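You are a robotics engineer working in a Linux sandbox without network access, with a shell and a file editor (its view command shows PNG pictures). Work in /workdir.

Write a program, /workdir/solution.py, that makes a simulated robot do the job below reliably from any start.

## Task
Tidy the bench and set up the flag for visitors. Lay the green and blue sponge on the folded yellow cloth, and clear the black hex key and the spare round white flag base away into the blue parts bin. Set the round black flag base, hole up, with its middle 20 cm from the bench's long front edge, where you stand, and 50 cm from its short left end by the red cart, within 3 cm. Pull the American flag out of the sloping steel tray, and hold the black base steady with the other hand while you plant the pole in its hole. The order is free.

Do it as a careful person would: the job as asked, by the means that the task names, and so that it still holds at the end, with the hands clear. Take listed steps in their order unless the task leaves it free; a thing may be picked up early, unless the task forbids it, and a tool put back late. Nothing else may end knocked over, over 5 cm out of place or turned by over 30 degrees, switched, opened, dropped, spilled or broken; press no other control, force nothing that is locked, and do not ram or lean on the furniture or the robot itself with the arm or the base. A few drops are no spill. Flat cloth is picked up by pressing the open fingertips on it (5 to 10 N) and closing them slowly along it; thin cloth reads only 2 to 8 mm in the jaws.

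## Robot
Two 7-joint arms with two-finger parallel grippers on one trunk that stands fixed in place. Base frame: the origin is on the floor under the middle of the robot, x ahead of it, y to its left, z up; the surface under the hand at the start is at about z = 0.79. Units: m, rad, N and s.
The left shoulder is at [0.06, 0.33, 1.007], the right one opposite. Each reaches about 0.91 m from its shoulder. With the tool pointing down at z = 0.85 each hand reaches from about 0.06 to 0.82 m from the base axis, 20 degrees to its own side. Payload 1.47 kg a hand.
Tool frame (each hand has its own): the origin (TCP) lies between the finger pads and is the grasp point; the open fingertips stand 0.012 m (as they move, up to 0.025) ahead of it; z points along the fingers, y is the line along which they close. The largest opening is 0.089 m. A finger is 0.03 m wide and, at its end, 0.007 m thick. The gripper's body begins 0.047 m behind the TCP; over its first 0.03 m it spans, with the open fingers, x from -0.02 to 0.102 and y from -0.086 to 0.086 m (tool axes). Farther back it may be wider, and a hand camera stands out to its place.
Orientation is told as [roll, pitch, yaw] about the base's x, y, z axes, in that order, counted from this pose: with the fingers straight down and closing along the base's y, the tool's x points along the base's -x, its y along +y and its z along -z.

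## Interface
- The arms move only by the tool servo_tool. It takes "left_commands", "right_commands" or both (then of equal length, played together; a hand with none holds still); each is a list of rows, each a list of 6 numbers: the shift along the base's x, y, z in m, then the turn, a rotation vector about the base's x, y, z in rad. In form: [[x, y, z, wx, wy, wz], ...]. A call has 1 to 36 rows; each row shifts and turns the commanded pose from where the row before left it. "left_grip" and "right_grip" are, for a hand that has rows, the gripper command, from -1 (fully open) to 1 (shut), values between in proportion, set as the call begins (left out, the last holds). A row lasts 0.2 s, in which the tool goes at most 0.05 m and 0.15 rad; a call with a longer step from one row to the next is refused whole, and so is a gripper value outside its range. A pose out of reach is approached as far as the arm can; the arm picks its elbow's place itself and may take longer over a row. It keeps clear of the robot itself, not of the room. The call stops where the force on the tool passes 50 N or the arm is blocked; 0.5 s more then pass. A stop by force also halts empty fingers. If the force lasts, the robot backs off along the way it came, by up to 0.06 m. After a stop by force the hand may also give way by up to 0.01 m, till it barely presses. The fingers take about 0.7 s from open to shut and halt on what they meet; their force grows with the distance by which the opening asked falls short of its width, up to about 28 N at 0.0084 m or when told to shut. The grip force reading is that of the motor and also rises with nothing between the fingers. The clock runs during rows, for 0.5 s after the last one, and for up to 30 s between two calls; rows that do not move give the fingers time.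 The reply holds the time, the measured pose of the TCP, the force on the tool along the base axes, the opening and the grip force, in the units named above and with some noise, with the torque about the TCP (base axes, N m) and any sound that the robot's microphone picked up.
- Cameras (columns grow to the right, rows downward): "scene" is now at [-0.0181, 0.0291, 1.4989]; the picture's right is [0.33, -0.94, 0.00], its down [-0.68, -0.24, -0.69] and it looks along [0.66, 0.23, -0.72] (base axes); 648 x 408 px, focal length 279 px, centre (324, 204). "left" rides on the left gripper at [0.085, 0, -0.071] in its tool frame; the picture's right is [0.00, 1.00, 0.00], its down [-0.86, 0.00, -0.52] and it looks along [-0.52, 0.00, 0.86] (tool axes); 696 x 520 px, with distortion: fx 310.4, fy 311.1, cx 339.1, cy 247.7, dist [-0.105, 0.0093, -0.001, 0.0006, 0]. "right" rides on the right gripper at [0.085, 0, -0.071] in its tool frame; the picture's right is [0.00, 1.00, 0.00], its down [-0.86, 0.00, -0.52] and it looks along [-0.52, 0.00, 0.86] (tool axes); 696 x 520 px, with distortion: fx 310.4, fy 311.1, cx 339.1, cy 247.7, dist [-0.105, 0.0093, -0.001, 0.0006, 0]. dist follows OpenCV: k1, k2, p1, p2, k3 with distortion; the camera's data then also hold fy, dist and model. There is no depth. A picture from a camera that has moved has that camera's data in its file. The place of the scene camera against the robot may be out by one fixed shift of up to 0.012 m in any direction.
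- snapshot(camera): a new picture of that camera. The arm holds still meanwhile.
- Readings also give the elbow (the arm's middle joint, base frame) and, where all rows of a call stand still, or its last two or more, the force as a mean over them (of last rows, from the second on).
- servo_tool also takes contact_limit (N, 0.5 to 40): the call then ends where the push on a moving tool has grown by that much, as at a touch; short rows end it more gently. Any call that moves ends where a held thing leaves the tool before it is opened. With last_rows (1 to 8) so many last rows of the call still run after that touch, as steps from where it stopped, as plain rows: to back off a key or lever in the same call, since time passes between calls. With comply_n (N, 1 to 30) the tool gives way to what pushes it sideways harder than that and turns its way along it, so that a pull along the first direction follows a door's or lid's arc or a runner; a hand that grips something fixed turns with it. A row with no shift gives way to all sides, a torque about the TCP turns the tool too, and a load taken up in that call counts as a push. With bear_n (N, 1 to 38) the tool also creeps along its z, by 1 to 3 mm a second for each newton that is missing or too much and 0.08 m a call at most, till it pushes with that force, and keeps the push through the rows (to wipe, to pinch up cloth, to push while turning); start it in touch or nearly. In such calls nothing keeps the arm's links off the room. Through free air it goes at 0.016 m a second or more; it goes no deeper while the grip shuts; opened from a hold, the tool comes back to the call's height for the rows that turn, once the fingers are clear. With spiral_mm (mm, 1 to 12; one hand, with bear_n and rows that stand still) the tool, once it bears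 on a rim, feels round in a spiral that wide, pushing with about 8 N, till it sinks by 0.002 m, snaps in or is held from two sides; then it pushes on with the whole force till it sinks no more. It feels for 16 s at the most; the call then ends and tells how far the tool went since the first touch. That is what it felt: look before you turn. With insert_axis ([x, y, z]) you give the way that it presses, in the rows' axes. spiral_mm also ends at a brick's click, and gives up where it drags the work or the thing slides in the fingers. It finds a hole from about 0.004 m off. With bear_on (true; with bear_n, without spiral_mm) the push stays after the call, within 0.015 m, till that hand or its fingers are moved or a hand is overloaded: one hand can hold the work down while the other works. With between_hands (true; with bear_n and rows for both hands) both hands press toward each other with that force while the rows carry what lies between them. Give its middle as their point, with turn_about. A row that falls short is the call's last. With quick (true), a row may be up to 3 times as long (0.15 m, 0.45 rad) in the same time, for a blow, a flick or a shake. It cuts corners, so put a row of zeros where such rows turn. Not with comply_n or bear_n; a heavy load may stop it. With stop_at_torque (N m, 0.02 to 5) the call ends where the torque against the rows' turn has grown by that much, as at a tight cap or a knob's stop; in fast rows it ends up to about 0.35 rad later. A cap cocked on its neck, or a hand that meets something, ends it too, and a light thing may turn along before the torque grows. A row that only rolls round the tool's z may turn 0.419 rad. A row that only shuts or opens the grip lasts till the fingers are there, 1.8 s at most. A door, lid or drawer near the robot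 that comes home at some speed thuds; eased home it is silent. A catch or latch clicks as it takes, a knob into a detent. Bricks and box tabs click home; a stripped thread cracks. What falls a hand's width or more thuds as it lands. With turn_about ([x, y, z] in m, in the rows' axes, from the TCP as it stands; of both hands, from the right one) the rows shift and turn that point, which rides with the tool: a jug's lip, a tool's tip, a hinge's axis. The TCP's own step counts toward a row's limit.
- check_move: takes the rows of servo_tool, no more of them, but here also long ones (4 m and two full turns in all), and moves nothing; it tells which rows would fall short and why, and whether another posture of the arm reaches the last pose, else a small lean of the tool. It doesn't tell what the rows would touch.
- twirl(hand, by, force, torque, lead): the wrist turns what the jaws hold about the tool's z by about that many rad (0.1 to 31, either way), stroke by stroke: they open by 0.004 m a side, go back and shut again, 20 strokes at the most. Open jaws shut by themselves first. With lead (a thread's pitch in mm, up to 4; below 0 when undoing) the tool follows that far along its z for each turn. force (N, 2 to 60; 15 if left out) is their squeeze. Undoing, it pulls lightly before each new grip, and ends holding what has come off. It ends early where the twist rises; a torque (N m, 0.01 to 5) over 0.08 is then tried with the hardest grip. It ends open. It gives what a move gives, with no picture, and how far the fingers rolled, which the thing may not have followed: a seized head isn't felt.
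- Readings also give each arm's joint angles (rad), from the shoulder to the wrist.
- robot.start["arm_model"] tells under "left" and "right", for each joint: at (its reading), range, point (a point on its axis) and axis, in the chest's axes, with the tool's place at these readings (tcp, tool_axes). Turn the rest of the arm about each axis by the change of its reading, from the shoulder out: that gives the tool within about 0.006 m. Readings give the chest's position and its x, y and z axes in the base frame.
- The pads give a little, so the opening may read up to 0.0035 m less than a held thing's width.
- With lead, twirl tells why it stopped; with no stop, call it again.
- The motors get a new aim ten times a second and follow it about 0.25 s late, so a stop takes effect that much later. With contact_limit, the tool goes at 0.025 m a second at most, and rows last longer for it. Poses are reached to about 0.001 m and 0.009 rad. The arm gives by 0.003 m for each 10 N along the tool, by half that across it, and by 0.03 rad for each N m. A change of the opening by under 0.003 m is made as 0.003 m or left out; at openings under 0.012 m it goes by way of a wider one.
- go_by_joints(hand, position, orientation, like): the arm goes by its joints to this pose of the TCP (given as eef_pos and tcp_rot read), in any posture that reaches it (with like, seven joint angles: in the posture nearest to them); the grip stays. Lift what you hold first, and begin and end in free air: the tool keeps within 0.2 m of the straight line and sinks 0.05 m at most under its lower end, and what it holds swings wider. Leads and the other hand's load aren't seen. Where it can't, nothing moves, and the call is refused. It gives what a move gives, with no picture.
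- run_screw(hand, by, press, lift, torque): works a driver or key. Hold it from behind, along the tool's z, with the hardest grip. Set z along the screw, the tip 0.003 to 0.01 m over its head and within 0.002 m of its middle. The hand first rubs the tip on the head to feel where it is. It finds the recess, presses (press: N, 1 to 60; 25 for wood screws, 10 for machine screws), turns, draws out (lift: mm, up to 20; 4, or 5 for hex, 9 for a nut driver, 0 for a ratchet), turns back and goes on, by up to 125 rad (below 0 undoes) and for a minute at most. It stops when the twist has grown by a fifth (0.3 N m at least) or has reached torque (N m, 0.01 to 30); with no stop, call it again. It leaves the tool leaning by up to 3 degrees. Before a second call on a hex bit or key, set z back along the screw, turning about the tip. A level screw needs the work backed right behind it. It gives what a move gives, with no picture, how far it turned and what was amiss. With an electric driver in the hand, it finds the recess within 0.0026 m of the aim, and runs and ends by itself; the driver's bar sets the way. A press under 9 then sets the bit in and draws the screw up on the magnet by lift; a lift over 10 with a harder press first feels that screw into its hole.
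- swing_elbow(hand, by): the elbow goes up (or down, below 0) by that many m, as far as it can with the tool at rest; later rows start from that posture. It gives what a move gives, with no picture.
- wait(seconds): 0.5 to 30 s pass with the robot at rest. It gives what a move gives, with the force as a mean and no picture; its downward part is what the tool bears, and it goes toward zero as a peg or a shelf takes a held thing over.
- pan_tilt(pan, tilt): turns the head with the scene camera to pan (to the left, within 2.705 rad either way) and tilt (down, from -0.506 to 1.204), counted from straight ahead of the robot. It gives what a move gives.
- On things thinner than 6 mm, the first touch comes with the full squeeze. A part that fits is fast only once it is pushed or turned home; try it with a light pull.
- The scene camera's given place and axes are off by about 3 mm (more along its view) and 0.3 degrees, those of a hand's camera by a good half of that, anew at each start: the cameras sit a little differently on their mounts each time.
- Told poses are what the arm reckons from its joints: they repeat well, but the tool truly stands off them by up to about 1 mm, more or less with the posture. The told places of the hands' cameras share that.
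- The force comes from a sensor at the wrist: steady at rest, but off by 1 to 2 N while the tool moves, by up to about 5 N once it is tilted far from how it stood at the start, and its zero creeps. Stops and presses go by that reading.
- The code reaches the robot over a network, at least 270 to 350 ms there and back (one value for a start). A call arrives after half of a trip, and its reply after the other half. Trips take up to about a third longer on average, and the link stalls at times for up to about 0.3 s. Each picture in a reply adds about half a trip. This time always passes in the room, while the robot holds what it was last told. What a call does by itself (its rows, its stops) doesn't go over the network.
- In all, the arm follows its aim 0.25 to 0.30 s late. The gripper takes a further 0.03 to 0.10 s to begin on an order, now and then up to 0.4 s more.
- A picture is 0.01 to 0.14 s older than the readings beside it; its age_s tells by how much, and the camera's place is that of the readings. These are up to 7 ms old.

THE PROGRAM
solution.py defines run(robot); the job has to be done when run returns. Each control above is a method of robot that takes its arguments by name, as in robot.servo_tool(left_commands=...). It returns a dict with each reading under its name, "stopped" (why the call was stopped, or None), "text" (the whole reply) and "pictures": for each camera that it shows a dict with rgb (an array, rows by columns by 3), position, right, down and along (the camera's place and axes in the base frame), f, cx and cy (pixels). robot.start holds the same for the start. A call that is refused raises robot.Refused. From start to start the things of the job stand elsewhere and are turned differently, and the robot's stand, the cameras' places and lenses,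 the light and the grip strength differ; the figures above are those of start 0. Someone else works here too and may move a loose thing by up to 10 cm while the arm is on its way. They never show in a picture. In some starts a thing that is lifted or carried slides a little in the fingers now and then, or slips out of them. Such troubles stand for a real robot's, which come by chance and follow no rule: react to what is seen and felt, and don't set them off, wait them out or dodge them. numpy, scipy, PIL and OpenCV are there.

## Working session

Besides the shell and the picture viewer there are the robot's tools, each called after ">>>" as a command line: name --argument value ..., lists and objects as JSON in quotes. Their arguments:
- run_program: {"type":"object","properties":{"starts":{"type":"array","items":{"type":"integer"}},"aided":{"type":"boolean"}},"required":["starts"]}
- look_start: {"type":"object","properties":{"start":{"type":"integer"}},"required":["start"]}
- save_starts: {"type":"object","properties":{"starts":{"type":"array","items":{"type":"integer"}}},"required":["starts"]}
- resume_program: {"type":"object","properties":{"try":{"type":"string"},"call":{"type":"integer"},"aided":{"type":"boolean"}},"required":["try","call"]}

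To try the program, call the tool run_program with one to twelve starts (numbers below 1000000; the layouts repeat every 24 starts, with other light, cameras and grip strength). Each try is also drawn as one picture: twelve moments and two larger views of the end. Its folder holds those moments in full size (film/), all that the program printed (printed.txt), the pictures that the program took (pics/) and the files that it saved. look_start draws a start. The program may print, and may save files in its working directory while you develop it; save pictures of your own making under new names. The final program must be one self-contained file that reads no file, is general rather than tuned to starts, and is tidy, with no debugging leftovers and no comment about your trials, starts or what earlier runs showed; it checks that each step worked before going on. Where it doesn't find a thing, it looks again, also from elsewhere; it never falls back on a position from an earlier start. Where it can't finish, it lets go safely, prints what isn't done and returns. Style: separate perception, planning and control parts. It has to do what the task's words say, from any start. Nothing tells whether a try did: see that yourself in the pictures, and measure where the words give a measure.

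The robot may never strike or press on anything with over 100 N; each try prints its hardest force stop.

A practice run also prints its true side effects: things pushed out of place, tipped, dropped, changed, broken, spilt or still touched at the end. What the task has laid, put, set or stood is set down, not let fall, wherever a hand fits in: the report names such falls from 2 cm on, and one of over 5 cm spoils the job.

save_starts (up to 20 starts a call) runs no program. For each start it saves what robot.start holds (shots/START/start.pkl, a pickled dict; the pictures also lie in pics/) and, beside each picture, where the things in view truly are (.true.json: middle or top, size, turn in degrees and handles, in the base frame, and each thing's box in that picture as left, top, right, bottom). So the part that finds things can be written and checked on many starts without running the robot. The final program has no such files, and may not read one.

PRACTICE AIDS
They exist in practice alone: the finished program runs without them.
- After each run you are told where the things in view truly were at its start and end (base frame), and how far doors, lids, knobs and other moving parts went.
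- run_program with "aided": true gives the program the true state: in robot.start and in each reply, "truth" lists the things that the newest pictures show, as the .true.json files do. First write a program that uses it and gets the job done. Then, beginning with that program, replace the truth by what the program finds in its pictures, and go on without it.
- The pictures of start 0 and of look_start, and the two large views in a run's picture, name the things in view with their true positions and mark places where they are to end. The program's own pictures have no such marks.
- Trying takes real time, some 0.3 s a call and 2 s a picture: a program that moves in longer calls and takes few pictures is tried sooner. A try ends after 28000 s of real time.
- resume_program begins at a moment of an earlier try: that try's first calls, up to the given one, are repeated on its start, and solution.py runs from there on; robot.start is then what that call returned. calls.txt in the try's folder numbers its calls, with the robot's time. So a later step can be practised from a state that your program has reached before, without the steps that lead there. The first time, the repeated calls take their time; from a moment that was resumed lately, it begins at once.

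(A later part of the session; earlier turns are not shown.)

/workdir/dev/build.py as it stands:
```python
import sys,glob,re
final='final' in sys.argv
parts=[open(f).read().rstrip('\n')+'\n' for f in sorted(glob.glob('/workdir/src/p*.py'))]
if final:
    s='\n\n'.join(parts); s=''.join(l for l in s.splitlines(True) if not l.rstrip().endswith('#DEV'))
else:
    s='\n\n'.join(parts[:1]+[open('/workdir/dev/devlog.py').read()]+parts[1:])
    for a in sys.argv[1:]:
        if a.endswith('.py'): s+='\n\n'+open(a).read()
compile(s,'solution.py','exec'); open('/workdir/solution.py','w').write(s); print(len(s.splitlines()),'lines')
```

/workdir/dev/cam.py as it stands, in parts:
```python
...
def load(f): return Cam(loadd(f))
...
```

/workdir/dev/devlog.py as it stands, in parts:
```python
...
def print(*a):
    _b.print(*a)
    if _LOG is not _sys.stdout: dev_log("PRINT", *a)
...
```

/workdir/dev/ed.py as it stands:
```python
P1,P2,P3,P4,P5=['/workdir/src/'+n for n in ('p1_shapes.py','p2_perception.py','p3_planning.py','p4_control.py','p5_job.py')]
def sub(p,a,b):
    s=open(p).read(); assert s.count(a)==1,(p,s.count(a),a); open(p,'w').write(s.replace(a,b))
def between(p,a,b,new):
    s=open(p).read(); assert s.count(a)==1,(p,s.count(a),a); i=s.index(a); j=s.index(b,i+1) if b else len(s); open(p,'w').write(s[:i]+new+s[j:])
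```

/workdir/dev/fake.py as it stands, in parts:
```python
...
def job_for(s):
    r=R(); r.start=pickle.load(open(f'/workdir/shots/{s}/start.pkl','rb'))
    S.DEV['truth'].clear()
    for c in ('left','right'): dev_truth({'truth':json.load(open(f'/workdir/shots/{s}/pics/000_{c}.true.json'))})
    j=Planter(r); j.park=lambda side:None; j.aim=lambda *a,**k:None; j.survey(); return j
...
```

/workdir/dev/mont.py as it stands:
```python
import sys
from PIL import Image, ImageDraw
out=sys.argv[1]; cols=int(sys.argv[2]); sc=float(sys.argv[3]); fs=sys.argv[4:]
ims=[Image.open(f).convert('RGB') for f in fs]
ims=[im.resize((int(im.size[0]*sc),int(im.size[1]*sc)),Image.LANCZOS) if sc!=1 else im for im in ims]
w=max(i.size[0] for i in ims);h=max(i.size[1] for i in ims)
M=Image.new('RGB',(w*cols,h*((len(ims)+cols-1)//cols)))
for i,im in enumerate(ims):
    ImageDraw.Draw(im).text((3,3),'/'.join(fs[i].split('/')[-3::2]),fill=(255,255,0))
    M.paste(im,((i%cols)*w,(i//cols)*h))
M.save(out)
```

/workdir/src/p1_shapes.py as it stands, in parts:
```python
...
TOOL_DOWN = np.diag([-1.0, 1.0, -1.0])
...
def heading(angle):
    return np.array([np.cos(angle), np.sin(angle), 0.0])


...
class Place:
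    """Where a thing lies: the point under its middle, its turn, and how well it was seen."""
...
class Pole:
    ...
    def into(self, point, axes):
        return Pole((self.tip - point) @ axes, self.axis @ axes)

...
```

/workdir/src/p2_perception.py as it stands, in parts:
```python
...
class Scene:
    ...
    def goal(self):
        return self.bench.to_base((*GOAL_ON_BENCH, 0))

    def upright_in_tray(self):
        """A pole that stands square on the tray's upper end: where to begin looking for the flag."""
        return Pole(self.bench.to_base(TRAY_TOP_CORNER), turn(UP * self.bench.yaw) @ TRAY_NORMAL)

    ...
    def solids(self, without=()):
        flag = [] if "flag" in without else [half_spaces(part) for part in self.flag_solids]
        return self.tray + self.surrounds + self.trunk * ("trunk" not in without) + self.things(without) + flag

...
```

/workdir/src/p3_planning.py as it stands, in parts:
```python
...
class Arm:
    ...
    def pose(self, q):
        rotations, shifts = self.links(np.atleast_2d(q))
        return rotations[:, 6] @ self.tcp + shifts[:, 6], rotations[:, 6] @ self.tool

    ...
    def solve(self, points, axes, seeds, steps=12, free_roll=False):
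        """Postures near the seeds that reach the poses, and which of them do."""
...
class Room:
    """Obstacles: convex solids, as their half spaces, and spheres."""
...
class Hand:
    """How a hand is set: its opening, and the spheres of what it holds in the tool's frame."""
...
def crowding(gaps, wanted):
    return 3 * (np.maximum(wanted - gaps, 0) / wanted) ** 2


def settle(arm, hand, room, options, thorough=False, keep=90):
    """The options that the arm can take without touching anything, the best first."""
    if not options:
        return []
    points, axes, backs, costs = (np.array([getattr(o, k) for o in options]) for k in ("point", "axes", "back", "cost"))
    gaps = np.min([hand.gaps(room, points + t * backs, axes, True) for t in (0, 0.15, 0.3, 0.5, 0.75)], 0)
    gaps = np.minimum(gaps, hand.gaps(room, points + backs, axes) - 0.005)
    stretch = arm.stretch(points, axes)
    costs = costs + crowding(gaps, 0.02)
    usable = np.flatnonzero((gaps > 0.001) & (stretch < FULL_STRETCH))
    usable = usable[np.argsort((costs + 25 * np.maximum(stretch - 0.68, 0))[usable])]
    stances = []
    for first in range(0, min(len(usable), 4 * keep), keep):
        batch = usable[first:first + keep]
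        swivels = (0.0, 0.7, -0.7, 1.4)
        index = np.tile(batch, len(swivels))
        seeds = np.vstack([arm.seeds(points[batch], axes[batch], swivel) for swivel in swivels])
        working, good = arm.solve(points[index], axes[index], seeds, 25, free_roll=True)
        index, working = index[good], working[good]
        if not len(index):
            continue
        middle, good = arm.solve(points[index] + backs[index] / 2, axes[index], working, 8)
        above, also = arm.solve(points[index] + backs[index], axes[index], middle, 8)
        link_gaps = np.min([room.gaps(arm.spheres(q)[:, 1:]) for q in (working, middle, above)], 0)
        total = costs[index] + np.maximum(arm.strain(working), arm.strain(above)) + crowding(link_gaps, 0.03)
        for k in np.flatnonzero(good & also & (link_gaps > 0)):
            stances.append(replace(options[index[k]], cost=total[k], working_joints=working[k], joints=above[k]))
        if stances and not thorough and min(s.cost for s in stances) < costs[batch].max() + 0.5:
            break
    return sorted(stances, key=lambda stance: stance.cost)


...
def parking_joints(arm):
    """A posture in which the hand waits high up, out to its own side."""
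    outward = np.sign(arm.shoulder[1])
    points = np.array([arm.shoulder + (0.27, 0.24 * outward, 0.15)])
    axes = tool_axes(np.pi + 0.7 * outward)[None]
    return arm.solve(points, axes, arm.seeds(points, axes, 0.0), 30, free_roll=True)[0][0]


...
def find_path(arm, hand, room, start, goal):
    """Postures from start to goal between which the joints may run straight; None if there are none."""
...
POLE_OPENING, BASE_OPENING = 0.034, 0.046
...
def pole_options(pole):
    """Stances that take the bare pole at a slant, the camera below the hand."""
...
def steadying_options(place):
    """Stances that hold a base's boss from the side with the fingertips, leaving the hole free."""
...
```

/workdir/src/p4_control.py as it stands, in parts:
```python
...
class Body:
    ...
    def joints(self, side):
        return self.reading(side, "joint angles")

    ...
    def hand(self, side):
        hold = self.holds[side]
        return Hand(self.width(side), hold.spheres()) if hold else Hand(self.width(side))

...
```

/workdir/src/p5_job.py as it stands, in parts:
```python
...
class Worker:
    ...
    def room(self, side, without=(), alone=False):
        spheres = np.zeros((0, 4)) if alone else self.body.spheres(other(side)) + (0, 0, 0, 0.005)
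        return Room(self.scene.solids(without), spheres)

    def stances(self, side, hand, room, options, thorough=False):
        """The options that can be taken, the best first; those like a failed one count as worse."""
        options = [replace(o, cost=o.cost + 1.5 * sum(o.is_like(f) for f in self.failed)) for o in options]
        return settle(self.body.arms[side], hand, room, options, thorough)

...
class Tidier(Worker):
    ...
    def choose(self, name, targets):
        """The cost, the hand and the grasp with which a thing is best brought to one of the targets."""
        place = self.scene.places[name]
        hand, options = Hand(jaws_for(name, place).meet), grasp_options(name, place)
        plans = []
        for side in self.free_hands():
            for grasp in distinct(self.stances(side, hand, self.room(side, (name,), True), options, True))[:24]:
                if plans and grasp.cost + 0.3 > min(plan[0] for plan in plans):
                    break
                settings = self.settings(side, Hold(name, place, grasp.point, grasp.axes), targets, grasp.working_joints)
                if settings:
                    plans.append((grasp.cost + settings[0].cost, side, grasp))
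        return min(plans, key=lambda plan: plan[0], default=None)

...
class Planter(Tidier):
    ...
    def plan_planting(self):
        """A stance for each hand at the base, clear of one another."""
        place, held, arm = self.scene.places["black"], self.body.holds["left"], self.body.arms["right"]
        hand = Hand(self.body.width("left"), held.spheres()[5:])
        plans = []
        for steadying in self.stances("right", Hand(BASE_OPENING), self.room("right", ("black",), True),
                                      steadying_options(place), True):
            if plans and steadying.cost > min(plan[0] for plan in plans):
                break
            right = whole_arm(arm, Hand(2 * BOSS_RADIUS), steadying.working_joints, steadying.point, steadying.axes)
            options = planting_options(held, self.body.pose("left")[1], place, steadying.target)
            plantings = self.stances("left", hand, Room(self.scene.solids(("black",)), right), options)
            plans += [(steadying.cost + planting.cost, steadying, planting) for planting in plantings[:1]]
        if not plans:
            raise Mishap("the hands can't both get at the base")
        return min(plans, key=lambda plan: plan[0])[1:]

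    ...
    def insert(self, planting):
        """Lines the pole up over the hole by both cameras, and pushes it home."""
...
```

```bash
cd /workdir; tail -3 runs/025_start3/log.txt | cut -c1-800; python3 dev/mont.py /tmp/m.png 2 1.0 runs/025_start3/pics/*_left.png runs/025_start3/pics/*_scene.png; grep -h -E "PLAN (pole|plant|steady)" runs/0{18,19,22}_*/log.txt | cut -c1-220
```

```text
[  2]    snap left
[  2] flag {'name': 'small american flag', 'centre': [0.501, 0.026, 1.033], 'size': [0.008, 0.008, 0.278], 'yaw': -170.0, 'tilt': 64, 'foot_top_z': [0.969, 1.097]} {'name': 'flag cloth', 'centre': [0.464, 0.087, 1.0], 'corners': [[0.495, 0.036, 1.038], [0.492, 0.138, 0.935], [0.47, 0.128, 1.065], [0.437, 0.043, 0.986]], 'top_z': 1.081, 'own_corners': [[0.495, 0.036, 1.038], [0.439, 0.052, 0.92], [0.492, 0.138, 0.935], [0.474, 0.125, 1.081]], 'lies_open': 0.25} [ 0.5016 -0.0026  1.0244] [ 0.6413 -0.2328 -0.7311]
[  3]    snap scene
[124] PLAN pole left  cost 0.19 [0.7688 0.2749 1.051 ] z [ 0.71 -0.35 -0.61] x [-0.66 -0.01 -0.76] back [-0.0586  0.0288  0.0252] q [-0.27  0.13  0.28  1.92  0.94  0.41  2.23]
[130] PLAN steady right  cost 0.19 [0.5096 0.0283 0.837 ] z [-0.25  0.69 -0.68] x [ 0.23 -0.64 -0.73] back [ 0.0188 -0.0517  0.08  ] q [0.26 0.39 0.04 1.83 0.9  1.17 1.05]
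[130] PLAN plant left  cost 0.89 [0.4993 0.0328 0.9045] z [ 0.73 -0.13 -0.67] x [-0.66  0.14 -0.74] back [-0.0837  0.0148  0.085 ] q [ 0.59 -0.4   0.14  2.62 -1.13  0.4  -1.64]
[100] PLAN pole left  cost 0.19 [0.8687 0.1747 1.0511] z [ 0.72 -0.36 -0.59] x [-0.64 -0.03 -0.77] back [-0.0589  0.0292  0.0241] q [ 0.31  0.49 -0.21  1.47  0.92  0.41  2.46]
[106] PLAN steady right  cost 0.18 [ 0.6121 -0.0686  0.837 ] z [-0.37  0.63 -0.68] x [ 0.34 -0.59 -0.73] back [ 0.0275 -0.0476  0.08  ] q [0.04 0.85 0.08 1.08 0.67 1.6  1.03]
[106] PLAN plant left  cost 1.09 [ 0.6027 -0.0653  0.9053] z [ 0.74 -0.   -0.67] x [-0.67  0.01 -0.74] back [-0.085  0.     0.085] q [ 0.53  0.17  0.34  2.   -1.16  0.72 -1.48]
[105] PLAN pole left  cost 0.19 [0.7198 0.2287 1.0514] z [ 0.72 -0.36 -0.6 ] x [-0.64 -0.02 -0.76] back [-0.0588  0.0293  0.0243] q [-0.1  -0.03  0.21  2.1   1.07  0.33  2.2 ]
[111] PLAN steady right  cost 0.19 [ 0.4614 -0.0204  0.837 ] z [-0.13  0.72 -0.68] x [ 0.12 -0.67 -0.73] back [ 0.0096 -0.0542  0.08  ] q [ 0.34  0.11 -0.1   2.22  1.01  1.05  1.  ]
[111] PLAN plant left  cost 1.02 [ 0.4539 -0.0157  0.9041] z [ 0.7  -0.25 -0.67] x [-0.63  0.22 -0.74] back [-0.0799  0.0291  0.085 ] q [ 0.65 -0.44  0.17  2.66 -1.1   0.31 -1.69]
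[ 82] PLAN pole left  cost 0.19 [0.7689 0.278  1.0525] z [ 0.72 -0.35 -0.6 ] x [-0.65 -0.01 -0.76] back [-0.0588  0.0288  0.0248] q [-0.27  0.13  0.28  1.92  0.96  0.41  2.21]
[ 88] PLAN steady right  cost 0.2 [0.5165 0.0419 0.837 ] z [-0.25  0.69 -0.68] x [ 0.23 -0.64 -0.73] back [ 0.0188 -0.0517  0.08  ] q [0.26 0.42 0.06 1.78 0.89 1.16 1.07]
[ 88] PLAN plant left  cost 0.89 [0.5063 0.0456 0.9039] z [ 0.73 -0.13 -0.67] x [-0.66  0.12 -0.74] back [-0.0837  0.0148  0.085 ] q [ 0.54 -0.41  0.15  2.63 -1.12  0.35 -1.66]
[ 71] PLAN pole left  cost 0.19 [0.7695 0.179  1.0504] z [ 0.72 -0.36 -0.6 ] x [-0.64 -0.02 -0.77] back [-0.0588  0.0291  0.0243] q [ 0.41  0.15 -0.23  1.92  1.    0.28  2.33]
[ 77] PLAN steady right  cost 0.22 [ 0.509  -0.0697  0.837 ] z [-0.13  0.72 -0.68] x [ 0.12 -0.67 -0.73] back [ 0.0096 -0.0542  0.08  ] q [ 0.17  0.22 -0.06  2.06  0.94  1.16  0.97]
[ 77] PLAN plant left  cost 1.06 [ 0.4995 -0.0643  0.9051] z [ 0.7  -0.25 -0.67] x [-0.63  0.23 -0.74] back [-0.0799  0.0291  0.085 ] q [ 0.34 -0.22  0.46  2.44 -1.12  0.28 -1.66]
[107] PLAN pole left  cost 0.19 [0.8693 0.1743 1.0511] z [ 0.72 -0.36 -0.59] x [-0.64 -0.02 -0.77] back [-0.059  0.029  0.024] q [ 0.31  0.49 -0.2   1.47  0.92  0.41  2.45]
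[113] PLAN steady right  cost 0.18 [ 0.6159 -0.0739  0.837 ] z [-0.37  0.63 -0.68] x [ 0.34 -0.59 -0.73] back [ 0.0275 -0.0476  0.08  ] q [0.03 0.87 0.09 1.05 0.66 1.62 1.04]
[113] PLAN plant left  cost 1.35 [ 0.6059 -0.0707  0.9049] z [ 0.74  0.   -0.67] x [-0.67  0.01 -0.74] back [-0.085  0.     0.085] q [ 0.55  0.19  0.33  1.98 -1.16  0.73 -1.47]
[113] PLAN pole left  cost 0.19 [0.7199 0.2287 1.0514] z [ 0.72 -0.36 -0.59] x [-0.64 -0.03 -0.77] back [-0.0588  0.0293  0.0241] q [-0.1  -0.03  0.21  2.1   1.08  0.33  2.19]
[119] PLAN steady right  cost 0.19 [ 0.4624 -0.0202  0.837 ] z [-0.13  0.72 -0.68] x [ 0.12 -0.67 -0.73] back [ 0.0096 -0.0542  0.08  ] q [ 0.34  0.11 -0.1   2.21  1.01  1.05  1.  ]
[119] PLAN plant left  cost 0.98 [ 0.4533 -0.0142  0.9045] z [ 0.7  -0.25 -0.67] x [-0.64  0.22 -0.74] back [-0.0799  0.0291  0.085 ] q [ 0.64 -0.45  0.18  2.67 -1.08  0.31 -1.7 ]
[113] PLAN pole left  cost 0.19 [0.7696 0.1777 1.0511] z [ 0.72 -0.35 -0.6 ] x [-0.65 -0.02 -0.76] back [-0.0588  0.029   0.0246] q [ 0.42  0.15 -0.24  1.91  0.98  0.29  2.36]
[119] PLAN steady right  cost 0.17 [ 0.5157 -0.0689  0.837 ] z [-0.47  0.56 -0.68] x [ 0.44 -0.52 -0.73] back [ 0.0354 -0.0421  0.08  ] q [ 0.13  0.6  -0.    1.47  0.67  1.59  0.83]
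[119] PLAN plant left  cost 1.88 [ 0.5064 -0.0648  0.9044] z [ 0.7  -0.25 -0.67] x [-0.63  0.23 -0.74] back [-0.0799  0.0291  0.085 ] q [ 0.36 -0.19  0.42  2.42 -1.14  0.29 -1.66]
[153] PLAN steady right  cost 0.17 [ 0.5246 -0.0808  0.837 ] z [-0.47  0.56 -0.68] x [ 0.44 -0.52 -0.73] back [ 0.0354 -0.0421  0.08  ] q [0.1  0.63 0.   1.43 0.65 1.61 0.83]
[153] PLAN plant left  cost 2.81 [ 0.5244 -0.0799  0.9622] z [ 0.99 -0.    0.11] x [ 0.11  0.   -0.99] back [-0.085  0.     0.085] q [ 0.29  0.29  1.01  2.27 -2.03  1.64 -0.75]
[164] PLAN steady right  cost 0.17 [ 0.5198 -0.0728  0.837 ] z [-0.47  0.56 -0.68] x [ 0.44 -0.52 -0.73] back [ 0.0354 -0.0421  0.08  ] q [0.12 0.61 0.   1.45 0.66 1.6  0.83]
[164] PLAN plant left  cost 1.48 [ 0.5196 -0.0719  0.9622] z [ 0.99 -0.    0.11] x [ 0.11  0.   -0.99] back [-0.085  0.     0.085] q [ 0.2   0.28  1.09  2.31 -2.03  1.65 -0.74]
[175] PLAN steady right  cost 0.17 [ 0.5193 -0.0728  0.837 ] z [-0.47  0.56 -0.68] x [ 0.44 -0.52 -0.73] back [ 0.0354 -0.0421  0.08  ] q [0.12 0.61 0.   1.45 0.66 1.6  0.83]
[175] PLAN plant left  cost 1.48 [ 0.5191 -0.0719  0.9622] z [ 0.99 -0.    0.11] x [ 0.11  0.   -0.99] back [-0.085  0.     0.085] q [ 0.2   0.28  1.1   2.31 -2.02  1.65 -0.74]
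[186] PLAN steady right  cost 0.17 [ 0.5198 -0.0728  0.837 ] z [-0.47  0.56 -0.68] x [ 0.44 -0.52 -0.73] back [ 0.0354 -0.0421  0.08  ] q [0.12 0.61 0.   1.45 0.66 1.6  0.83]
[186] PLAN plant left  cost 1.48 [ 0.5196 -0.0719  0.9622] z [ 0.99 -0.    0.11] x [ 0.11  0.   -0.99] back [-0.085  0.     0.085] q [ 0.2   0.28  1.09  2.31 -2.03  1.65 -0.74]
[197] PLAN steady right  cost 0.17 [ 0.5193 -0.0728  0.837 ] z [-0.47  0.56 -0.68] x [ 0.44 -0.52 -0.73] back [ 0.0354 -0.0421  0.08  ] q [0.12 0.61 0.   1.45 0.66 1.6  0.83]
[197] PLAN plant left  cost 1.48 [ 0.5191 -0.0719  0.9622] z [ 0.99 -0.    0.11] x [ 0.11  0.   -0.99] back [-0.085  0.     0.085] q [ 0.2   0.28  1.1   2.31 -2.02  1.65 -0.74]
[103] PLAN pole left  cost 0.19 [0.8199 0.4237 1.0512] z [ 0.72 -0.36 -0.59] x [-0.64 -0.02 -0.77] back [-0.0588  0.0292  0.0242] q [-0.52  0.39  0.29  1.57  0.88  0.65  2.12]
[109] PLAN steady right  cost 0.22 [0.5664 0.1777 0.837 ] z [ 0.25  0.69 -0.68] x [-0.23 -0.64 -0.73] back [-0.0188 -0.0517  0.08  ] q [0.67 0.41 0.06 1.87 1.28 0.35 1.51]
[109] PLAN plant left  cost 0.88 [0.5631 0.1874 0.905 ] z [ 0.48 -0.57 -0.67] x [-0.42  0.52 -0.74] back [-0.0546  0.0651  0.085 ] q [ 0.17 -0.34 -0.18  2.53  1.07  0.65  1.44]
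[101] PLAN pole left  cost 0.19 [0.7697 0.1789 1.0505] z [ 0.72 -0.36 -0.6 ] x [-0.64 -0.02 -0.76] back [-0.0588  0.0291  0.0243] q [ 0.41  0.15 -0.23  1.92  1.    0.29  2.33]
[107] PLAN steady right  cost 0.18 [ 0.5137 -0.0734  0.837 ] z [-0.13  0.72 -0.68] x [ 0.12 -0.67 -0.73] back [ 0.0096 -0.0542  0.08  ] q [ 0.15  0.23 -0.06  2.04  0.93  1.17  0.97]
[107] PLAN plant left  cost 1.16 [ 0.5062 -0.0685  0.9058] z [ 0.7  -0.25 -0.67] x [-0.63  0.22 -0.74] back [-0.0799  0.0291  0.085 ] q [ 0.38 -0.19  0.42  2.41 -1.13  0.3  -1.65]
[ 86] PLAN pole left  cost 0.19 [0.7191 0.2278 1.0511] z [ 0.72 -0.36 -0.59] x [-0.64 -0.02 -0.77] back [-0.0589  0.029   0.0243] q [-0.09 -0.03  0.21  2.11  1.07  0.32  2.19]
[ 92] PLAN steady right  cost 0.6 [ 0.4642 -0.0208  0.837 ] z [-0.13  0.72 -0.68] x [ 0.12 -0.67 -0.73] back [ 0.0096 -0.0542  0.08  ] q [ 0.33  0.11 -0.09  2.21  1.01  1.05  1.  ]
[ 92] PLAN plant left  cost 1.03 [ 0.4566 -0.0157  0.905 ] z [ 0.7  -0.25 -0.67] x [-0.62  0.24 -0.75] back [-0.0799  0.0291  0.085 ] q [ 0.64 -0.44  0.17  2.66 -1.11  0.31 -1.7 ]
grep: runs/018_*/log.txt: No such file or directory
```

View /tmp/m.png

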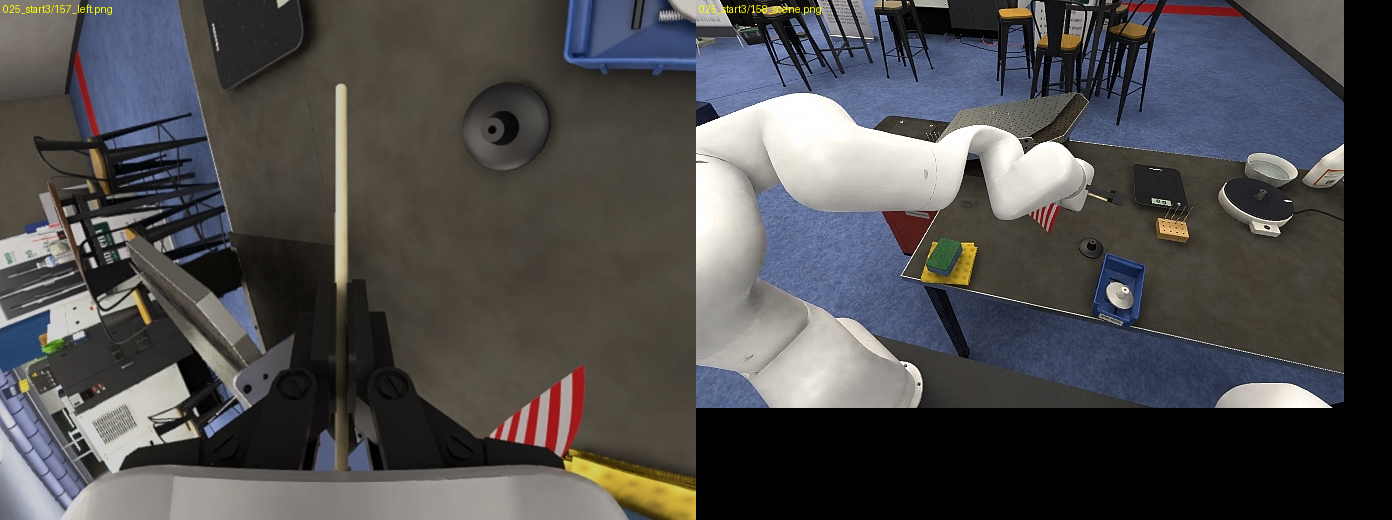

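>>> resume_program --try "022_start3" --call 122 --aided true

```text
start 3: the program ran to its end; ended at 343 s after 3 calls; force stops 0; side effects: flag is still touched; hex key was let fall 3 cm into its place; picture: runs/026_start3/film.png
truly, at the start (base frame, m): sponge middle [0.727, 0.075, 0.806]; folded cleaning cloth middle [0.376, 0.312, 0.8], turned 99.0 degrees; flag desk stand middle [0.659, -0.134, 0.806], turned -98.0 degrees; demo bench top [0.69, -0.26, 0.79], turned -90.0 degrees; small american flag middle [0.778, 0.182, 1.081], turned 124.0 degrees; black stand's hole top [0.659, -0.134, 0.797], turned -98.0 degrees; flag desk stand middle [0.634, 0.204, 0.806], turned 108.0 degrees; parts bin middle [0.381, -0.134, 0.822], turned -100.0 degrees; hex key middle [0.446, 0.13, 0.792], turned 1.0 degrees; bolt middle [0.384, -0.119, 0.803], turned -10.0 degrees; nut middle [0.357, -0.152, 0.798], turned -10.0 degrees; washer middle [0.402, -0.16, 0.795], turned -10.0 degrees
truly, at the end (base frame, m): sponge middle [0.372, 0.327, 0.826]; folded cleaning cloth middle [0.377, 0.318, 0.8], turned 99.0 degrees; flag desk stand middle [0.517, -0.067, 0.806], turned -76.0 degrees; demo bench top [0.69, -0.26, 0.79], turned -90.0 degrees; small american flag middle [0.426, -0.036, 0.996], turned 101.0 degrees; black stand's hole top [0.517, -0.067, 0.797], turned -76.0 degrees; flag desk stand middle [0.374, -0.147, 0.821], turned 108.0 degrees; parts bin middle [0.38, -0.136, 0.822], turned -100.0 degrees; hex key middle [0.377, -0.13, 0.797], turned -11.0 degrees; flag cloth middle [0.485, -0.022, 1.005], its own corners [[0.433, -0.035, 1.007], [0.482, 0.02, 0.926], [0.539, -0.06, 0.951], [0.491, -0.057, 1.086]], 35%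 lying open; bolt middle [0.383, -0.121, 0.803], turned -10.0 degrees; washer middle [0.401, -0.162, 0.795], turned -10.0 degrees; locating pin middle [0.648, -0.274, 0.845], turned -90.0 degrees; locating pin middle [0.648, -0.292, 0.845], turned -90.0 degrees; pin block middle [0.63, -0.301, 0.803], turned -90.0 degrees; locating pin middle [0.648, -0.31, 0.845], turned -90.0 degrees
```

```bash
cd /workdir; tail -3 runs/026_start3/log.txt | cut -c1-800; python3 dev/mont.py /tmp/m.png 2 1.0 runs/026_start3/pics/*_left.png runs/026_start3/pics/*_scene.png runs/022_start3/pics/161_right.png runs/022_start3/pics/163_left.png; sed -n '/\[125\]/,/\[135\]/p' runs/022_start3/log.txt | cut -c1-260
```

```text
[  2]    snap left
[  2] flag {'name': 'small american flag', 'centre': [0.426, -0.036, 0.996], 'size': [0.008, 0.008, 0.278], 'yaw': 101.0, 'tilt': 38, 'foot_top_z': [0.883, 1.109]} {'name': 'flag cloth', 'centre': [0.485, -0.022, 1.005], 'corners': [[0.539, -0.06, 0.951], [0.456, 0.022, 0.997], [0.433, -0.035, 1.007], [0.539, -0.06, 0.951]], 'top_z': 1.086, 'own_corners': [[0.433, -0.035, 1.007], [0.482, 0.02, 0.926], [0.539, -0.06, 0.951], [0.491, -0.057, 1.086]], 'lies_open': 0.35} [ 0.4264 -0.036   0.9898] [ 0.6983 -0.2546 -0.669 ]
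[  3]    snap scene
[125]    go_by r  p [ 0.5505 -0.1109  0.9176] w 0.0459 gf 0.2 F [-0.9 -0.3 -0.8] t 344.2 cpu 40  
[126]    snap right
[126] seen black None
[126] rate black 0.8230495452880859
[127]    servo l  p [ 0.5069 -0.0651  0.9891] w 0.0043 gf 17.7 F [0.2 0.1 2.8] t 347.1 cpu 41  
[128]    snap left
[128] pole line rival 0.0101 0.0339 0.51 seen 0.066 off -0.0007 slope 0.015
[129]    snap right
[129] pole line rival 0.0017 0.0163 0.49 seen 0.033 off 0.0298 slope -0.357
[129] pole held [ 0.4572 -0.0465  0.9446] [ 0.6775 -0.2369  0.6964] centre [ 0.5514 -0.0794  1.0414] truth ([0.509, -0.066, 0.992], 47) [0.517, -0.067, 0.797]
[130]    servo r {'contact_limit': 4} p [ 0.5158 -0.0688  0.8374] w 0.0459 gf 0.0 F [-0.8 -0.4 -0.7] t 354.0 cpu 41  
[131]    servo r {'right_grip': 1.0} p [ 0.5159 -0.0686  0.8377] w 0.0155 gf 20.4 F [-0.4 -0.2  0.7] t 356.1 cpu 41  
[132]    servo l  p [ 0.4265 -0.0357  0.9897] w 0.0043 gf 17.6 F [ 0.  -0.1  3. ] t 358.2 cpu 41  
[133]    snap left
[134]    snap right
[134] base line 0.0044 peak 1.92
[134] base line 0.0009 peak 1.78
[134] base line 0.0001 peak 2.16
[134] base line 0.0 peak 1.81
[134] seen black [ 0.5065 -0.0594  0.79  ] yaw 0 q 1.00 None err [-10.5  10.6] tyaw -59.0 tilt 1
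[134] pole held [ 0.3392 -0.0039  0.9068] [ 0.6788 -0.2374  0.6949] centre [ 0.4335 -0.0369  1.0034] truth ([0.429, -0.037, 0.993], 47) [0.517, -0.07, 0.798]
[135]    servo l  p [ 0.5101 -0.0623  1.0069] w 0.0043 gf 18.1 F [0.1 0.4 4.3] t 362.6 cpu 41  
```

View /tmp/m.png

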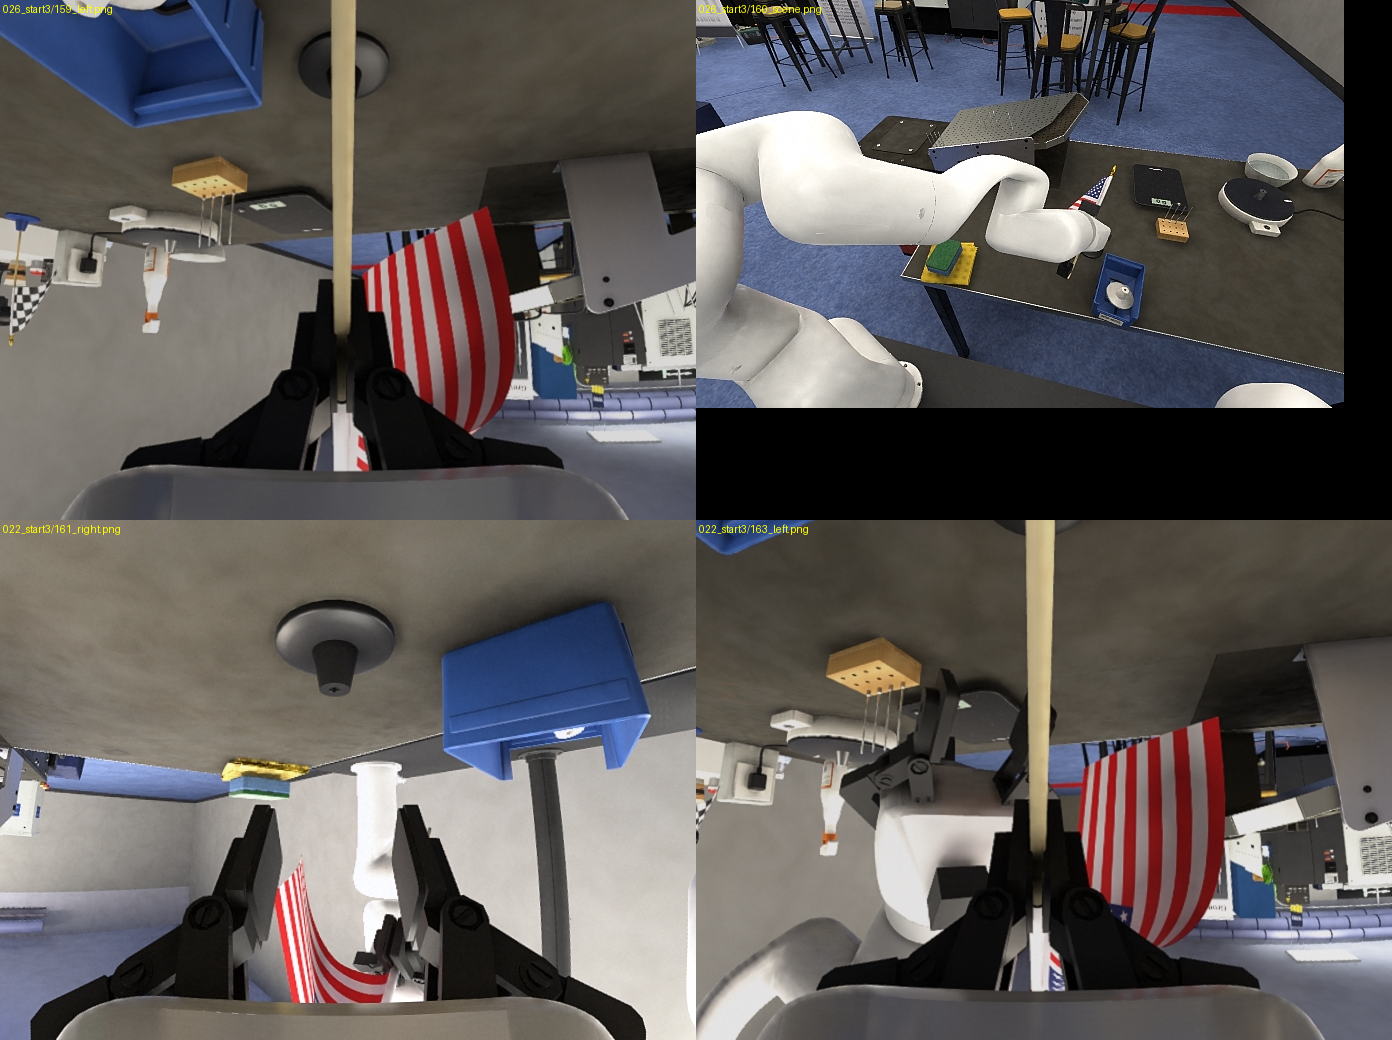

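```bash
cd /workdir; cat dev/fake.py; python3 - <<'E'
import pickle
s=pickle.load(open('shots/3/start.pkl','rb'));print(s['arm_model']['left']['range'])
E
nproc
```

```text
# plans from the start pictures only, no robot
import sys,pickle,time,json
sys.path.insert(0,'/workdir'); import solution as S; from solution import *
class R:
    class Refused(Exception): pass
def job_for(s):
    r=R(); r.start=pickle.load(open(f'/workdir/shots/{s}/start.pkl','rb'))
    S.DEV['truth'].clear()
    for c in ('left','right'): dev_truth({'truth':json.load(open(f'/workdir/shots/{s}/pics/000_{c}.true.json'))})
    j=Planter(r); j.park=lambda side:None; j.aim=lambda *a,**k:None; j.survey(); return j
if __name__=='__main__':
  for s in map(int,sys.argv[1:]):
    print('=====',s); t=time.time(); j=job_for(s)
    j.body.spheres=lambda side:whole_arm(j.body.arms[side],Hand(0.05),q:=parking_joints(j.body.arms[side]),*(x[0] for x in j.body.arms[side].pose(q)))
    for n in HOMES:
        t=time.time()
        if n not in j.scene.places: continue
        plan=j.plan_move(n,True)
        if not plan: print('NOPLAN',n); continue
        side,g,relay=plan; t1=time.time()-t; pl=j.scene.places.pop(n); hold=Hold(n,pl,g.point,g.axes); arm=j.body.arms[side]
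        sts=j.settings(side,hold,j.free_spots(n) if relay else j.targets(n),g.working_joints); room=j.room(side); res='HIGH'; st=sts[0]
        for k,c in enumerate(distinct(sts)[:6]):
            r=low_route(arm,Hand(jaws_for(n,pl).squeeze+0.005,hold.spheres()),room,j.scene.bench,(g.point+g.back*0.012/0.11,g.axes),c,g.point[2])
            if r and can_follow(arm,room,g.working_joints,*r): res=f"{k} "+''.join('%x'%int(round(z*100)) for z in r[0][:,2]-g.point[2]); st=c; break
        print('RES',n,side,'relay'*relay,f'{g.cost:.2f} {st.cost:.2f} z {g.axes[:,2].round(2)} y {g.axes[2,1]:.2f} spin {np.degrees(turn_between(g.axes,st.axes)[2]):.0f}',res,f'{t1:.1f} {time.time()-t-t1:.1f}s')
        j.scene.places[n]=replace(pl,point=st.target.point,yaw=st.target.yaw)
[[-3.05433, 3.05433], [-2.02458, 2.05949], [-3.05433, 3.05433], [-0.05236, 3.15905], [-3.05433, 3.05433], [-1.65806, 3.10669], [-3.05433, 3.05433]]
2
```

```bash
cd /workdir; cp -r src /tmp/src_bak_a; python3 - <<'E'
import sys; sys.path.insert(0,'dev')
from ed import *
sub(P3,'''def settle(arm, hand, room, options, thorough=False, keep=90):
    """The options that the arm can take without touching anything, the best first."""''','''def settle(arm, hand, room, options, thorough=False, near=None, keep=90):
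    """The options that the arm can take without touching anything, the best first.
    With a posture `near`, those count as better that the joints reach from there by a short way."""''')
sub(P3,'''        swivels = (0.0, 0.7, -0.7, 1.4)
        index = np.tile(batch, len(swivels))
        seeds = np.vstack([arm.seeds(points[batch], axes[batch], swivel) for swivel in swivels])
        working, good = arm.solve(points[index], axes[index], seeds, 25, free_roll=True)
''','''        seeds = [arm.seeds(points[batch], axes[batch], swivel) for swivel in (0.0, 0.7, -0.7, 1.4)]
        if near is not None:
            seeds += [np.tile(near + twist * np.array([0, 0, 0, 0, 1, 0, -1]), (len(batch), 1)) for twist in (0, -1, 1)]
        index = np.tile(batch, len(seeds))
        working, good = arm.solve(points[index], axes[index], np.vstack(seeds), 25, free_roll=True)
''')
sub(P3,'''+ crowding(link_gaps, 0.03)
''','''+ crowding(link_gaps, 0.03)
        if near is not None:
            total += 0.7 * np.abs(above - near).max(1)
''')
sub(P5,'''    def stances(self, side, hand, room, options, thorough=False):''','''    def stances(self, side, hand, room, options, **how):''')
sub(P5,'''hand, room, options, thorough)''','''hand, room, options, **how)''')
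sub(P5,'''self.room(side, (name,), True), options, True))[:24]''','''self.room(side, (name,), True), options, thorough=True))[:24]''')
sub(P5,'''steadying_options(place), True):''','''steadying_options(place), thorough=True):''')
sub(P5,'''Room(self.scene.solids(("black",)), right), options)''','''Room(self.scene.solids(("black",)), right), options, near=self.body.joints("left"))''')
E
python3 dev/build.py
cat > dev/t_near.py <<'E'
import sys; sys.path.insert(0,'/workdir/dev')
from fake import *
def setpose(j,side,q):
    p,a=j.body.arms[side].pose(q); r=dict(j.body.readings); r[f'{side}_joint angles']=q; r[f'{side}_eef_pos']=p[0]; r[f'{side}_tcp_rot']=Rotation.from_matrix(a[0]@TOOL_DOWN).as_euler('xyz'); j.body.readings=r
if __name__=='__main__':
  S.dev_log=lambda *a:None
  for s in map(int,sys.argv[1:]):
    j=job_for(s); sc=j.scene; arm=j.body.arms['left']
    for n in ('sponge','key','white'): sc.places.pop(n,None)
    sc.places['black']=Place(sc.goal()); setpose(j,'right',parking_joints(j.body.arms['right']))
    pole=sc.upright_in_tray(); pole.tip=pole.tip+(0.0,0.012,0)
    g=j.stances('left',Hand(POLE_OPENING),j.room('left',('flag',)),pole_options(pole))[0]
    j.body.holds['left']=pole.into(g.point,g.axes); q=g.working_joints
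    for t in np.linspace(0,1,10): q=arm.solve((g.point+t*(pole.axis*.06-.08*heading(sc.bench.yaw)))[None],g.axes[None],q[None],6)[0][0]
    setpose(j,'left',q); r=dict(j.body.readings); r['left_width']=0.005; j.body.readings=r; sc.flag_solids=[]
    t=time.time(); st,pl=j.plan_planting()
    path=find_path(arm,j.body.hand('left'),j.room('left'),q,pl.joints)
    qs=np.vstack([np.linspace(a,b,20) for a,b in zip(path,path[1:])]); ax=arm.pose(qs)[1]
    tilt=np.degrees(np.arccos((ax@j.body.holds['left'].axis)[:,2]))
    print(s,q.round(2),'->',pl.joints.round(2),pl.working_joints.round(2),f'cost {pl.cost:.2f} {st.cost:.2f} bearings {np.degrees(st.target):.0f} {np.degrees(np.arctan2(pl.axes[1,2],pl.axes[0,2])):.0f} legs {len(path)-1} tilt {tilt.max():.0f} t {time.time()-t:.1f}')
E
python3 dev/t_near.py 0 1 2 3 4 5 6 7 8 9 10 11
```

```text
2162 lines
0 [ 0.25  0.19 -0.11  1.63 -0.54  0.86 -1.87] -> [ 0.63 -0.29  0.24  2.49 -1.08  0.63 -1.45] [ 0.54  0.09  0.15  2.31 -1.52  0.51 -1.13] cost 1.49 0.19 bearings 120 0 legs 1 tilt nan t 4.2
1 [ 0.42  0.29 -0.11  1.48 -0.58  1.   -1.72] -> [ 0.38 -0.18  0.41  2.41 -1.16  0.3  -1.65] [ 0.37  0.26  0.37  2.12 -1.7   0.35 -1.24] cost 1.85 0.18 bearings 100 -20 legs 1 tilt nan t 1.8
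2 [-0.19 -0.13 -0.08  2.05 -0.34  0.6  -2.33] -> [ 0.8  -1.21  0.07  3.05 -0.78  0.96 -1.77] [ 0.5  -0.58 -0.14  2.95 -1.6   0.46 -1.21] cost 2.68 0.20 bearings 130 10 legs 1 tilt nan t 1.9
3 [ 0.42  0.29 -0.11  1.49 -0.58  1.   -1.72] -> [ 0.37 -0.19  0.42  2.42 -1.15  0.29 -1.65] [ 0.36  0.26  0.39  2.13 -1.7   0.35 -1.24] cost 2.56 0.17 bearings 130 -20 legs 1 tilt nan t 1.3
4 [-0.04  0.37 -0.09  1.42 -0.35  0.77 -2.21] -> [ 0.27 -0.47  0.07  2.7  -1.13  0.24 -1.78] [ 0.17  0.03  0.08  2.36 -1.95  0.2  -1.02] cost 1.79 0.20 bearings 120 -0 legs 1 tilt nan t 2.1
5 [-0.05  0.03 -0.09  1.86 -0.42  0.67 -2.17] -> [ 1.01 -0.57 -0.09  2.69 -1.05  1.04 -1.29] [ 0.87 -0.23 -0.29  2.64 -1.44  0.7  -1.05] cost 1.68 0.19 bearings 140 20 legs 1 tilt nan t 1.8
6 [ 0.25  0.19 -0.11  1.64 -0.54  0.86 -1.86] -> [ 0.6  -0.3   0.27  2.49 -1.06  0.62 -1.46] [ 0.51  0.09  0.19  2.32 -1.52  0.51 -1.13] cost 1.50 0.19 bearings 120 -0 legs 1 tilt nan t 3.1
7 [ 0.23  0.2  -0.11  1.62 -0.53  0.85 -1.89] -> [ 0.71 -0.29  0.13  2.5  -1.11  0.63 -1.45] [ 0.62  0.09  0.05  2.32 -1.53  0.48 -1.13] cost 1.49 0.19 bearings 120 0 legs 1 tilt nan t 2.8
8 [ 0.42  0.29 -0.11  1.49 -0.58  1.   -1.72] -> [ 0.37 -0.19  0.42  2.42 -1.15  0.29 -1.65] [ 0.36  0.26  0.38  2.13 -1.7   0.35 -1.24] cost 1.80 0.18 bearings 100 -20 legs 1 tilt nan t 2.1
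9 [ 0.34  0.06 -0.09  1.77 -0.61  0.91 -1.73] -> [ 0.57 -0.44  0.23  2.66 -1.06  0.28 -1.73] [ 0.45  0.05  0.25  2.36 -1.82  0.28 -1.08] cost 1.89 0.43 bearings 110 -20 legs 1 tilt nan t 2.1
10 [-0.21  0.43  0.4   1.6  -0.5   0.15 -2.48] -> [ 0.31  0.22  0.62  2.02 -1.45  0.82 -1.23] [ 0.33  0.54  0.51  1.82 -1.71  0.79 -1.13] cost 1.98 0.18 bearings 120 0 legs 2 tilt nan t 0.9
11 [ 0.34  0.06 -0.08  1.78 -0.61  0.91 -1.73] -> [ 0.57 -0.46  0.23  2.67 -1.05  0.28 -1.74] [ 0.44  0.04  0.26  2.37 -1.82  0.28 -1.08] cost 1.59 0.19 bearings 100 -20 legs 1 tilt nan t 2.4/workdir/dev/t_near.py:19: RuntimeWarning: invalid value encountered in arccos
  tilt=np.degrees(np.arccos((ax@j.body.holds['left'].axis)[:,2]))
```

```bash
cd /workdir; sed -i 's/^    j.body.holds\[.left.\]=pole.into/    print(pole.tip,g.point,g.axes[:,2],g.cost,g.joints,g.working_joints)\n&/; s/pole.tip=pole.tip+(0.0,0.012,0)/pole.tip=pole.tip+(0.0,0.012,0); pole.axis=unit(pole.axis)/' dev/t_near.py; python3 dev/t_near.py 3; python3 - <<'E'
import pickle
for n in (115,128):
    print(pickle.load(open(f'/workdir/runs/022_start3/state_{n}.pkl','rb'))['readings']['left_joint angles'])
E
```

```text
[0.7905 0.1709 0.945 ] [0.7849 0.1931 1.0502] [ 0.5246  0.3342 -0.783 ] 0.6338326501440582 [ 0.4687  0.4669 -0.1036  1.2808 -0.5689  1.0476 -1.689 ] [ 0.3829  0.6236 -0.1078  1.151  -0.5341  0.9783 -1.7527]
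3 [ 0.42  0.29 -0.11  1.49 -0.58  1.   -1.72] -> [ 0.37 -0.19  0.42  2.42 -1.15  0.29 -1.65] [ 0.36  0.26  0.39  2.13 -1.7   0.35 -1.24] cost 2.56 0.17 bearings 130 -20 legs 1 tilt 15 t 1.8
[0.393, 0.152, -0.208, 1.913, 0.963, 0.286, 2.363]
[0.36, 0.079, 0.374, 2.152, -1.244, 0.325, -1.676]
```

```bash
cd /workdir; sed -i 's/pole.tip+(0.0,0.012,0)/pole.tip+(-0.013,-0.01,0.003)/; /print(pole.tip,g.point/d' dev/t_near.py; python3 dev/t_near.py 0 1 2 3 4 5 6 7 8 9 10 11
```

```text
0 [-0.24  0.02  0.26  1.96  0.93  0.45  2.3 ] -> [ 0.53 -0.4   0.03  2.64  1.22  0.26  1.72] [0.59 0.08 0.05 2.3  1.94 0.19 1.03] cost 1.43 0.24 bearings 70 -50 legs 1 tilt 15 t 3.0
1 [ 0.49  0.06 -0.28  1.95  0.8   0.3   2.54] -> [ 0.3  -0.18  0.34  2.41  1.32  0.35  1.61] [0.4  0.27 0.38 2.1  1.7  0.14 1.18] cost 2.45 1.31 bearings 90 -60 legs 1 tilt 15 t 2.9
2 [-0.52 -0.12 -0.01  2.05  1.03  0.9   1.91] -> [-0.43 -0.73 -0.06  2.78  0.87  1.21  1.25] [-0.25 -0.45  0.18  2.83  1.31  0.85  1.04] cost 1.74 0.33 bearings 70 -60 legs 1 tilt 15 t 1.8
3 [ 0.49  0.06 -0.28  1.96  0.8   0.3   2.54] -> [ 0.37 -0.19  0.42  2.42 -1.15  0.29 -1.65] [ 0.36  0.26  0.39  2.13 -1.7   0.35 -1.24] cost 4.84 0.17 bearings 130 -20 legs 1 tilt nan t 1.4
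4 [-0.52  0.29  0.27  1.61  0.86  0.69  2.18] -> [ 0.19 -0.35 -0.19  2.54  1.07  0.63  1.46] [ 0.29  0.04 -0.1   2.37  1.54  0.49  1.11] cost 1.54 0.22 bearings 70 -50 legs 1 tilt 15 t 2.5
5 [-0.46 -0.02  0.11  1.96  1.03  0.76  2.01] -> [-0.33 -0.77  0.21  2.82  1.15  0.94  1.45] [-0.24 -0.3   0.47  2.69  1.65  0.58  1.09] cost 1.54 0.36 bearings 70 -50 legs 1 tilt nan t 3.0
6 [-0.24  0.02  0.26  1.96  0.93  0.45  2.29] -> [ 0.55 -0.41  0.01  2.65  1.21  0.25  1.73] [0.61 0.08 0.02 2.31 1.94 0.19 1.03] cost 1.44 0.24 bearings 70 -50 legs 1 tilt 15 t 3.0
7 [-0.27  0.04  0.26  1.94  0.93  0.46  2.28] -> [ 0.42 -0.4   0.09  2.63  1.25  0.31  1.68] [0.48 0.08 0.13 2.31 1.9  0.2  1.04] cost 1.38 0.57 bearings 70 -50 legs 1 tilt 15 t 2.6
8 [ 0.49  0.06 -0.28  1.96  0.8   0.3   2.54] -> [ 0.32 -0.19  0.33  2.42  1.32  0.35  1.61] [0.41 0.26 0.37 2.11 1.71 0.14 1.17] cost 2.42 0.78 bearings 90 -60 legs 1 tilt 15 t 2.9
9 [-0.07 -0.13  0.19  2.14  0.93  0.37  2.37] -> [ 0.36 -0.48  0.4   2.69  1.37  0.24  1.81] [0.35 0.09 0.44 2.26 2.33 0.05 0.73] cost 3.08 0.70 bearings 100 -50 legs 1 tilt 15 t 2.9
10 [ 0.38  0.41 -0.27  1.51  0.84  0.45  2.56] -> [0.55 0.07 0.08 2.18 1.18 0.19 1.8 ] [0.55 0.47 0.16 1.84 1.45 0.09 1.52] cost 2.31 1.65 bearings 100 -50 legs 1 tilt 15 t 1.0
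11 [-0.07 -0.14  0.18  2.15  0.94  0.37  2.36] -> [ 0.12 -0.49  0.44  2.64  1.38  0.54  1.58] [0.18 0.05 0.56 2.36 1.87 0.22 1.04] cost 2.11 0.26 bearings 80 -60 legs 1 tilt nan t 2.5/workdir/dev/t_near.py:19: RuntimeWarning: invalid value encountered in arccos
  tilt=np.degrees(np.arccos((ax@j.body.holds['left'].axis)[:,2]))
```

```bash
cd /workdir; python3 - <<'E'
import json,glob
for s in range(12):
    seen={}
    for c in ('scene','left','right'):
        t=json.load(open(f'shots/{s}/pics/000_{c}.true.json'))
        t=t['things'] if isinstance(t,dict) else t
        for x in t: seen[x['name']]=x
    f=seen.get('small american flag'); c=seen.get('flag cloth'); b=seen.get('demo bench')
    print(s,f and (f['centre'],f['yaw'],f.get('tilt')),c and c.get('own_corners'),b.get('yaw'))
E
grep -h "flag cloth middle" -r runs/02*/ 2>/dev/null | head -2 | cut -c1-100; ls runs/022_start8
```

```text
0 ([0.778, 0.282, 1.081], 124.0, 15) None -90.0
1 ([0.778, 0.182, 1.081], 124.0, 15) None -90.0
2 ([0.678, 0.482, 1.081], 124.0, 15) None -90.0
3 ([0.778, 0.182, 1.081], 124.0, 15) None -90.0
4 ([0.828, 0.432, 1.081], 124.0, 15) None -90.0
5 ([0.728, 0.432, 1.081], 124.0, 15) [[0.585, -0.623, 0.949], [0.66, -0.585, 0.889], [0.667, -0.673, 0.94], [0.588, -0.62, 1.05]] -90.0
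6 ([0.778, 0.282, 1.081], 124.0, 15) None -90.0
7 ([0.778, 0.282, 1.081], 124.0, 15) None -90.0
8 ([0.778, 0.182, 1.081], 124.0, 15) None -90.0
9 ([0.728, 0.232, 1.081], 124.0, 15) None -90.0
10 ([0.878, 0.182, 1.081], 124.0, 15) None -90.0
11 ([0.728, 0.232, 1.081], 124.0, 15) None -90.0
calls.txt
film
film.png
log.txt
pics
printed.txt
solution.py
state_004.pkl
state_007.pkl
state_012.pkl
state_015.pkl
state_022.pkl
state_029.pkl
state_034.pkl
state_037.pkl
state_039.pkl
state_044.pkl
state_047.pkl
state_054.pkl
state_061.pkl
state_064.pkl
state_067.pkl
state_077.pkl
state_081.pkl
state_084.pkl
state_089.pkl
state_096.pkl
state_099.pkl
state_101.pkl
state_103.pkl
state_113.pkl
state_115.pkl
state_116.pkl
state_120.pkl
state_121.pkl
state_124.pkl
state_125.pkl
state_134.pkl
state_135.pkl
```

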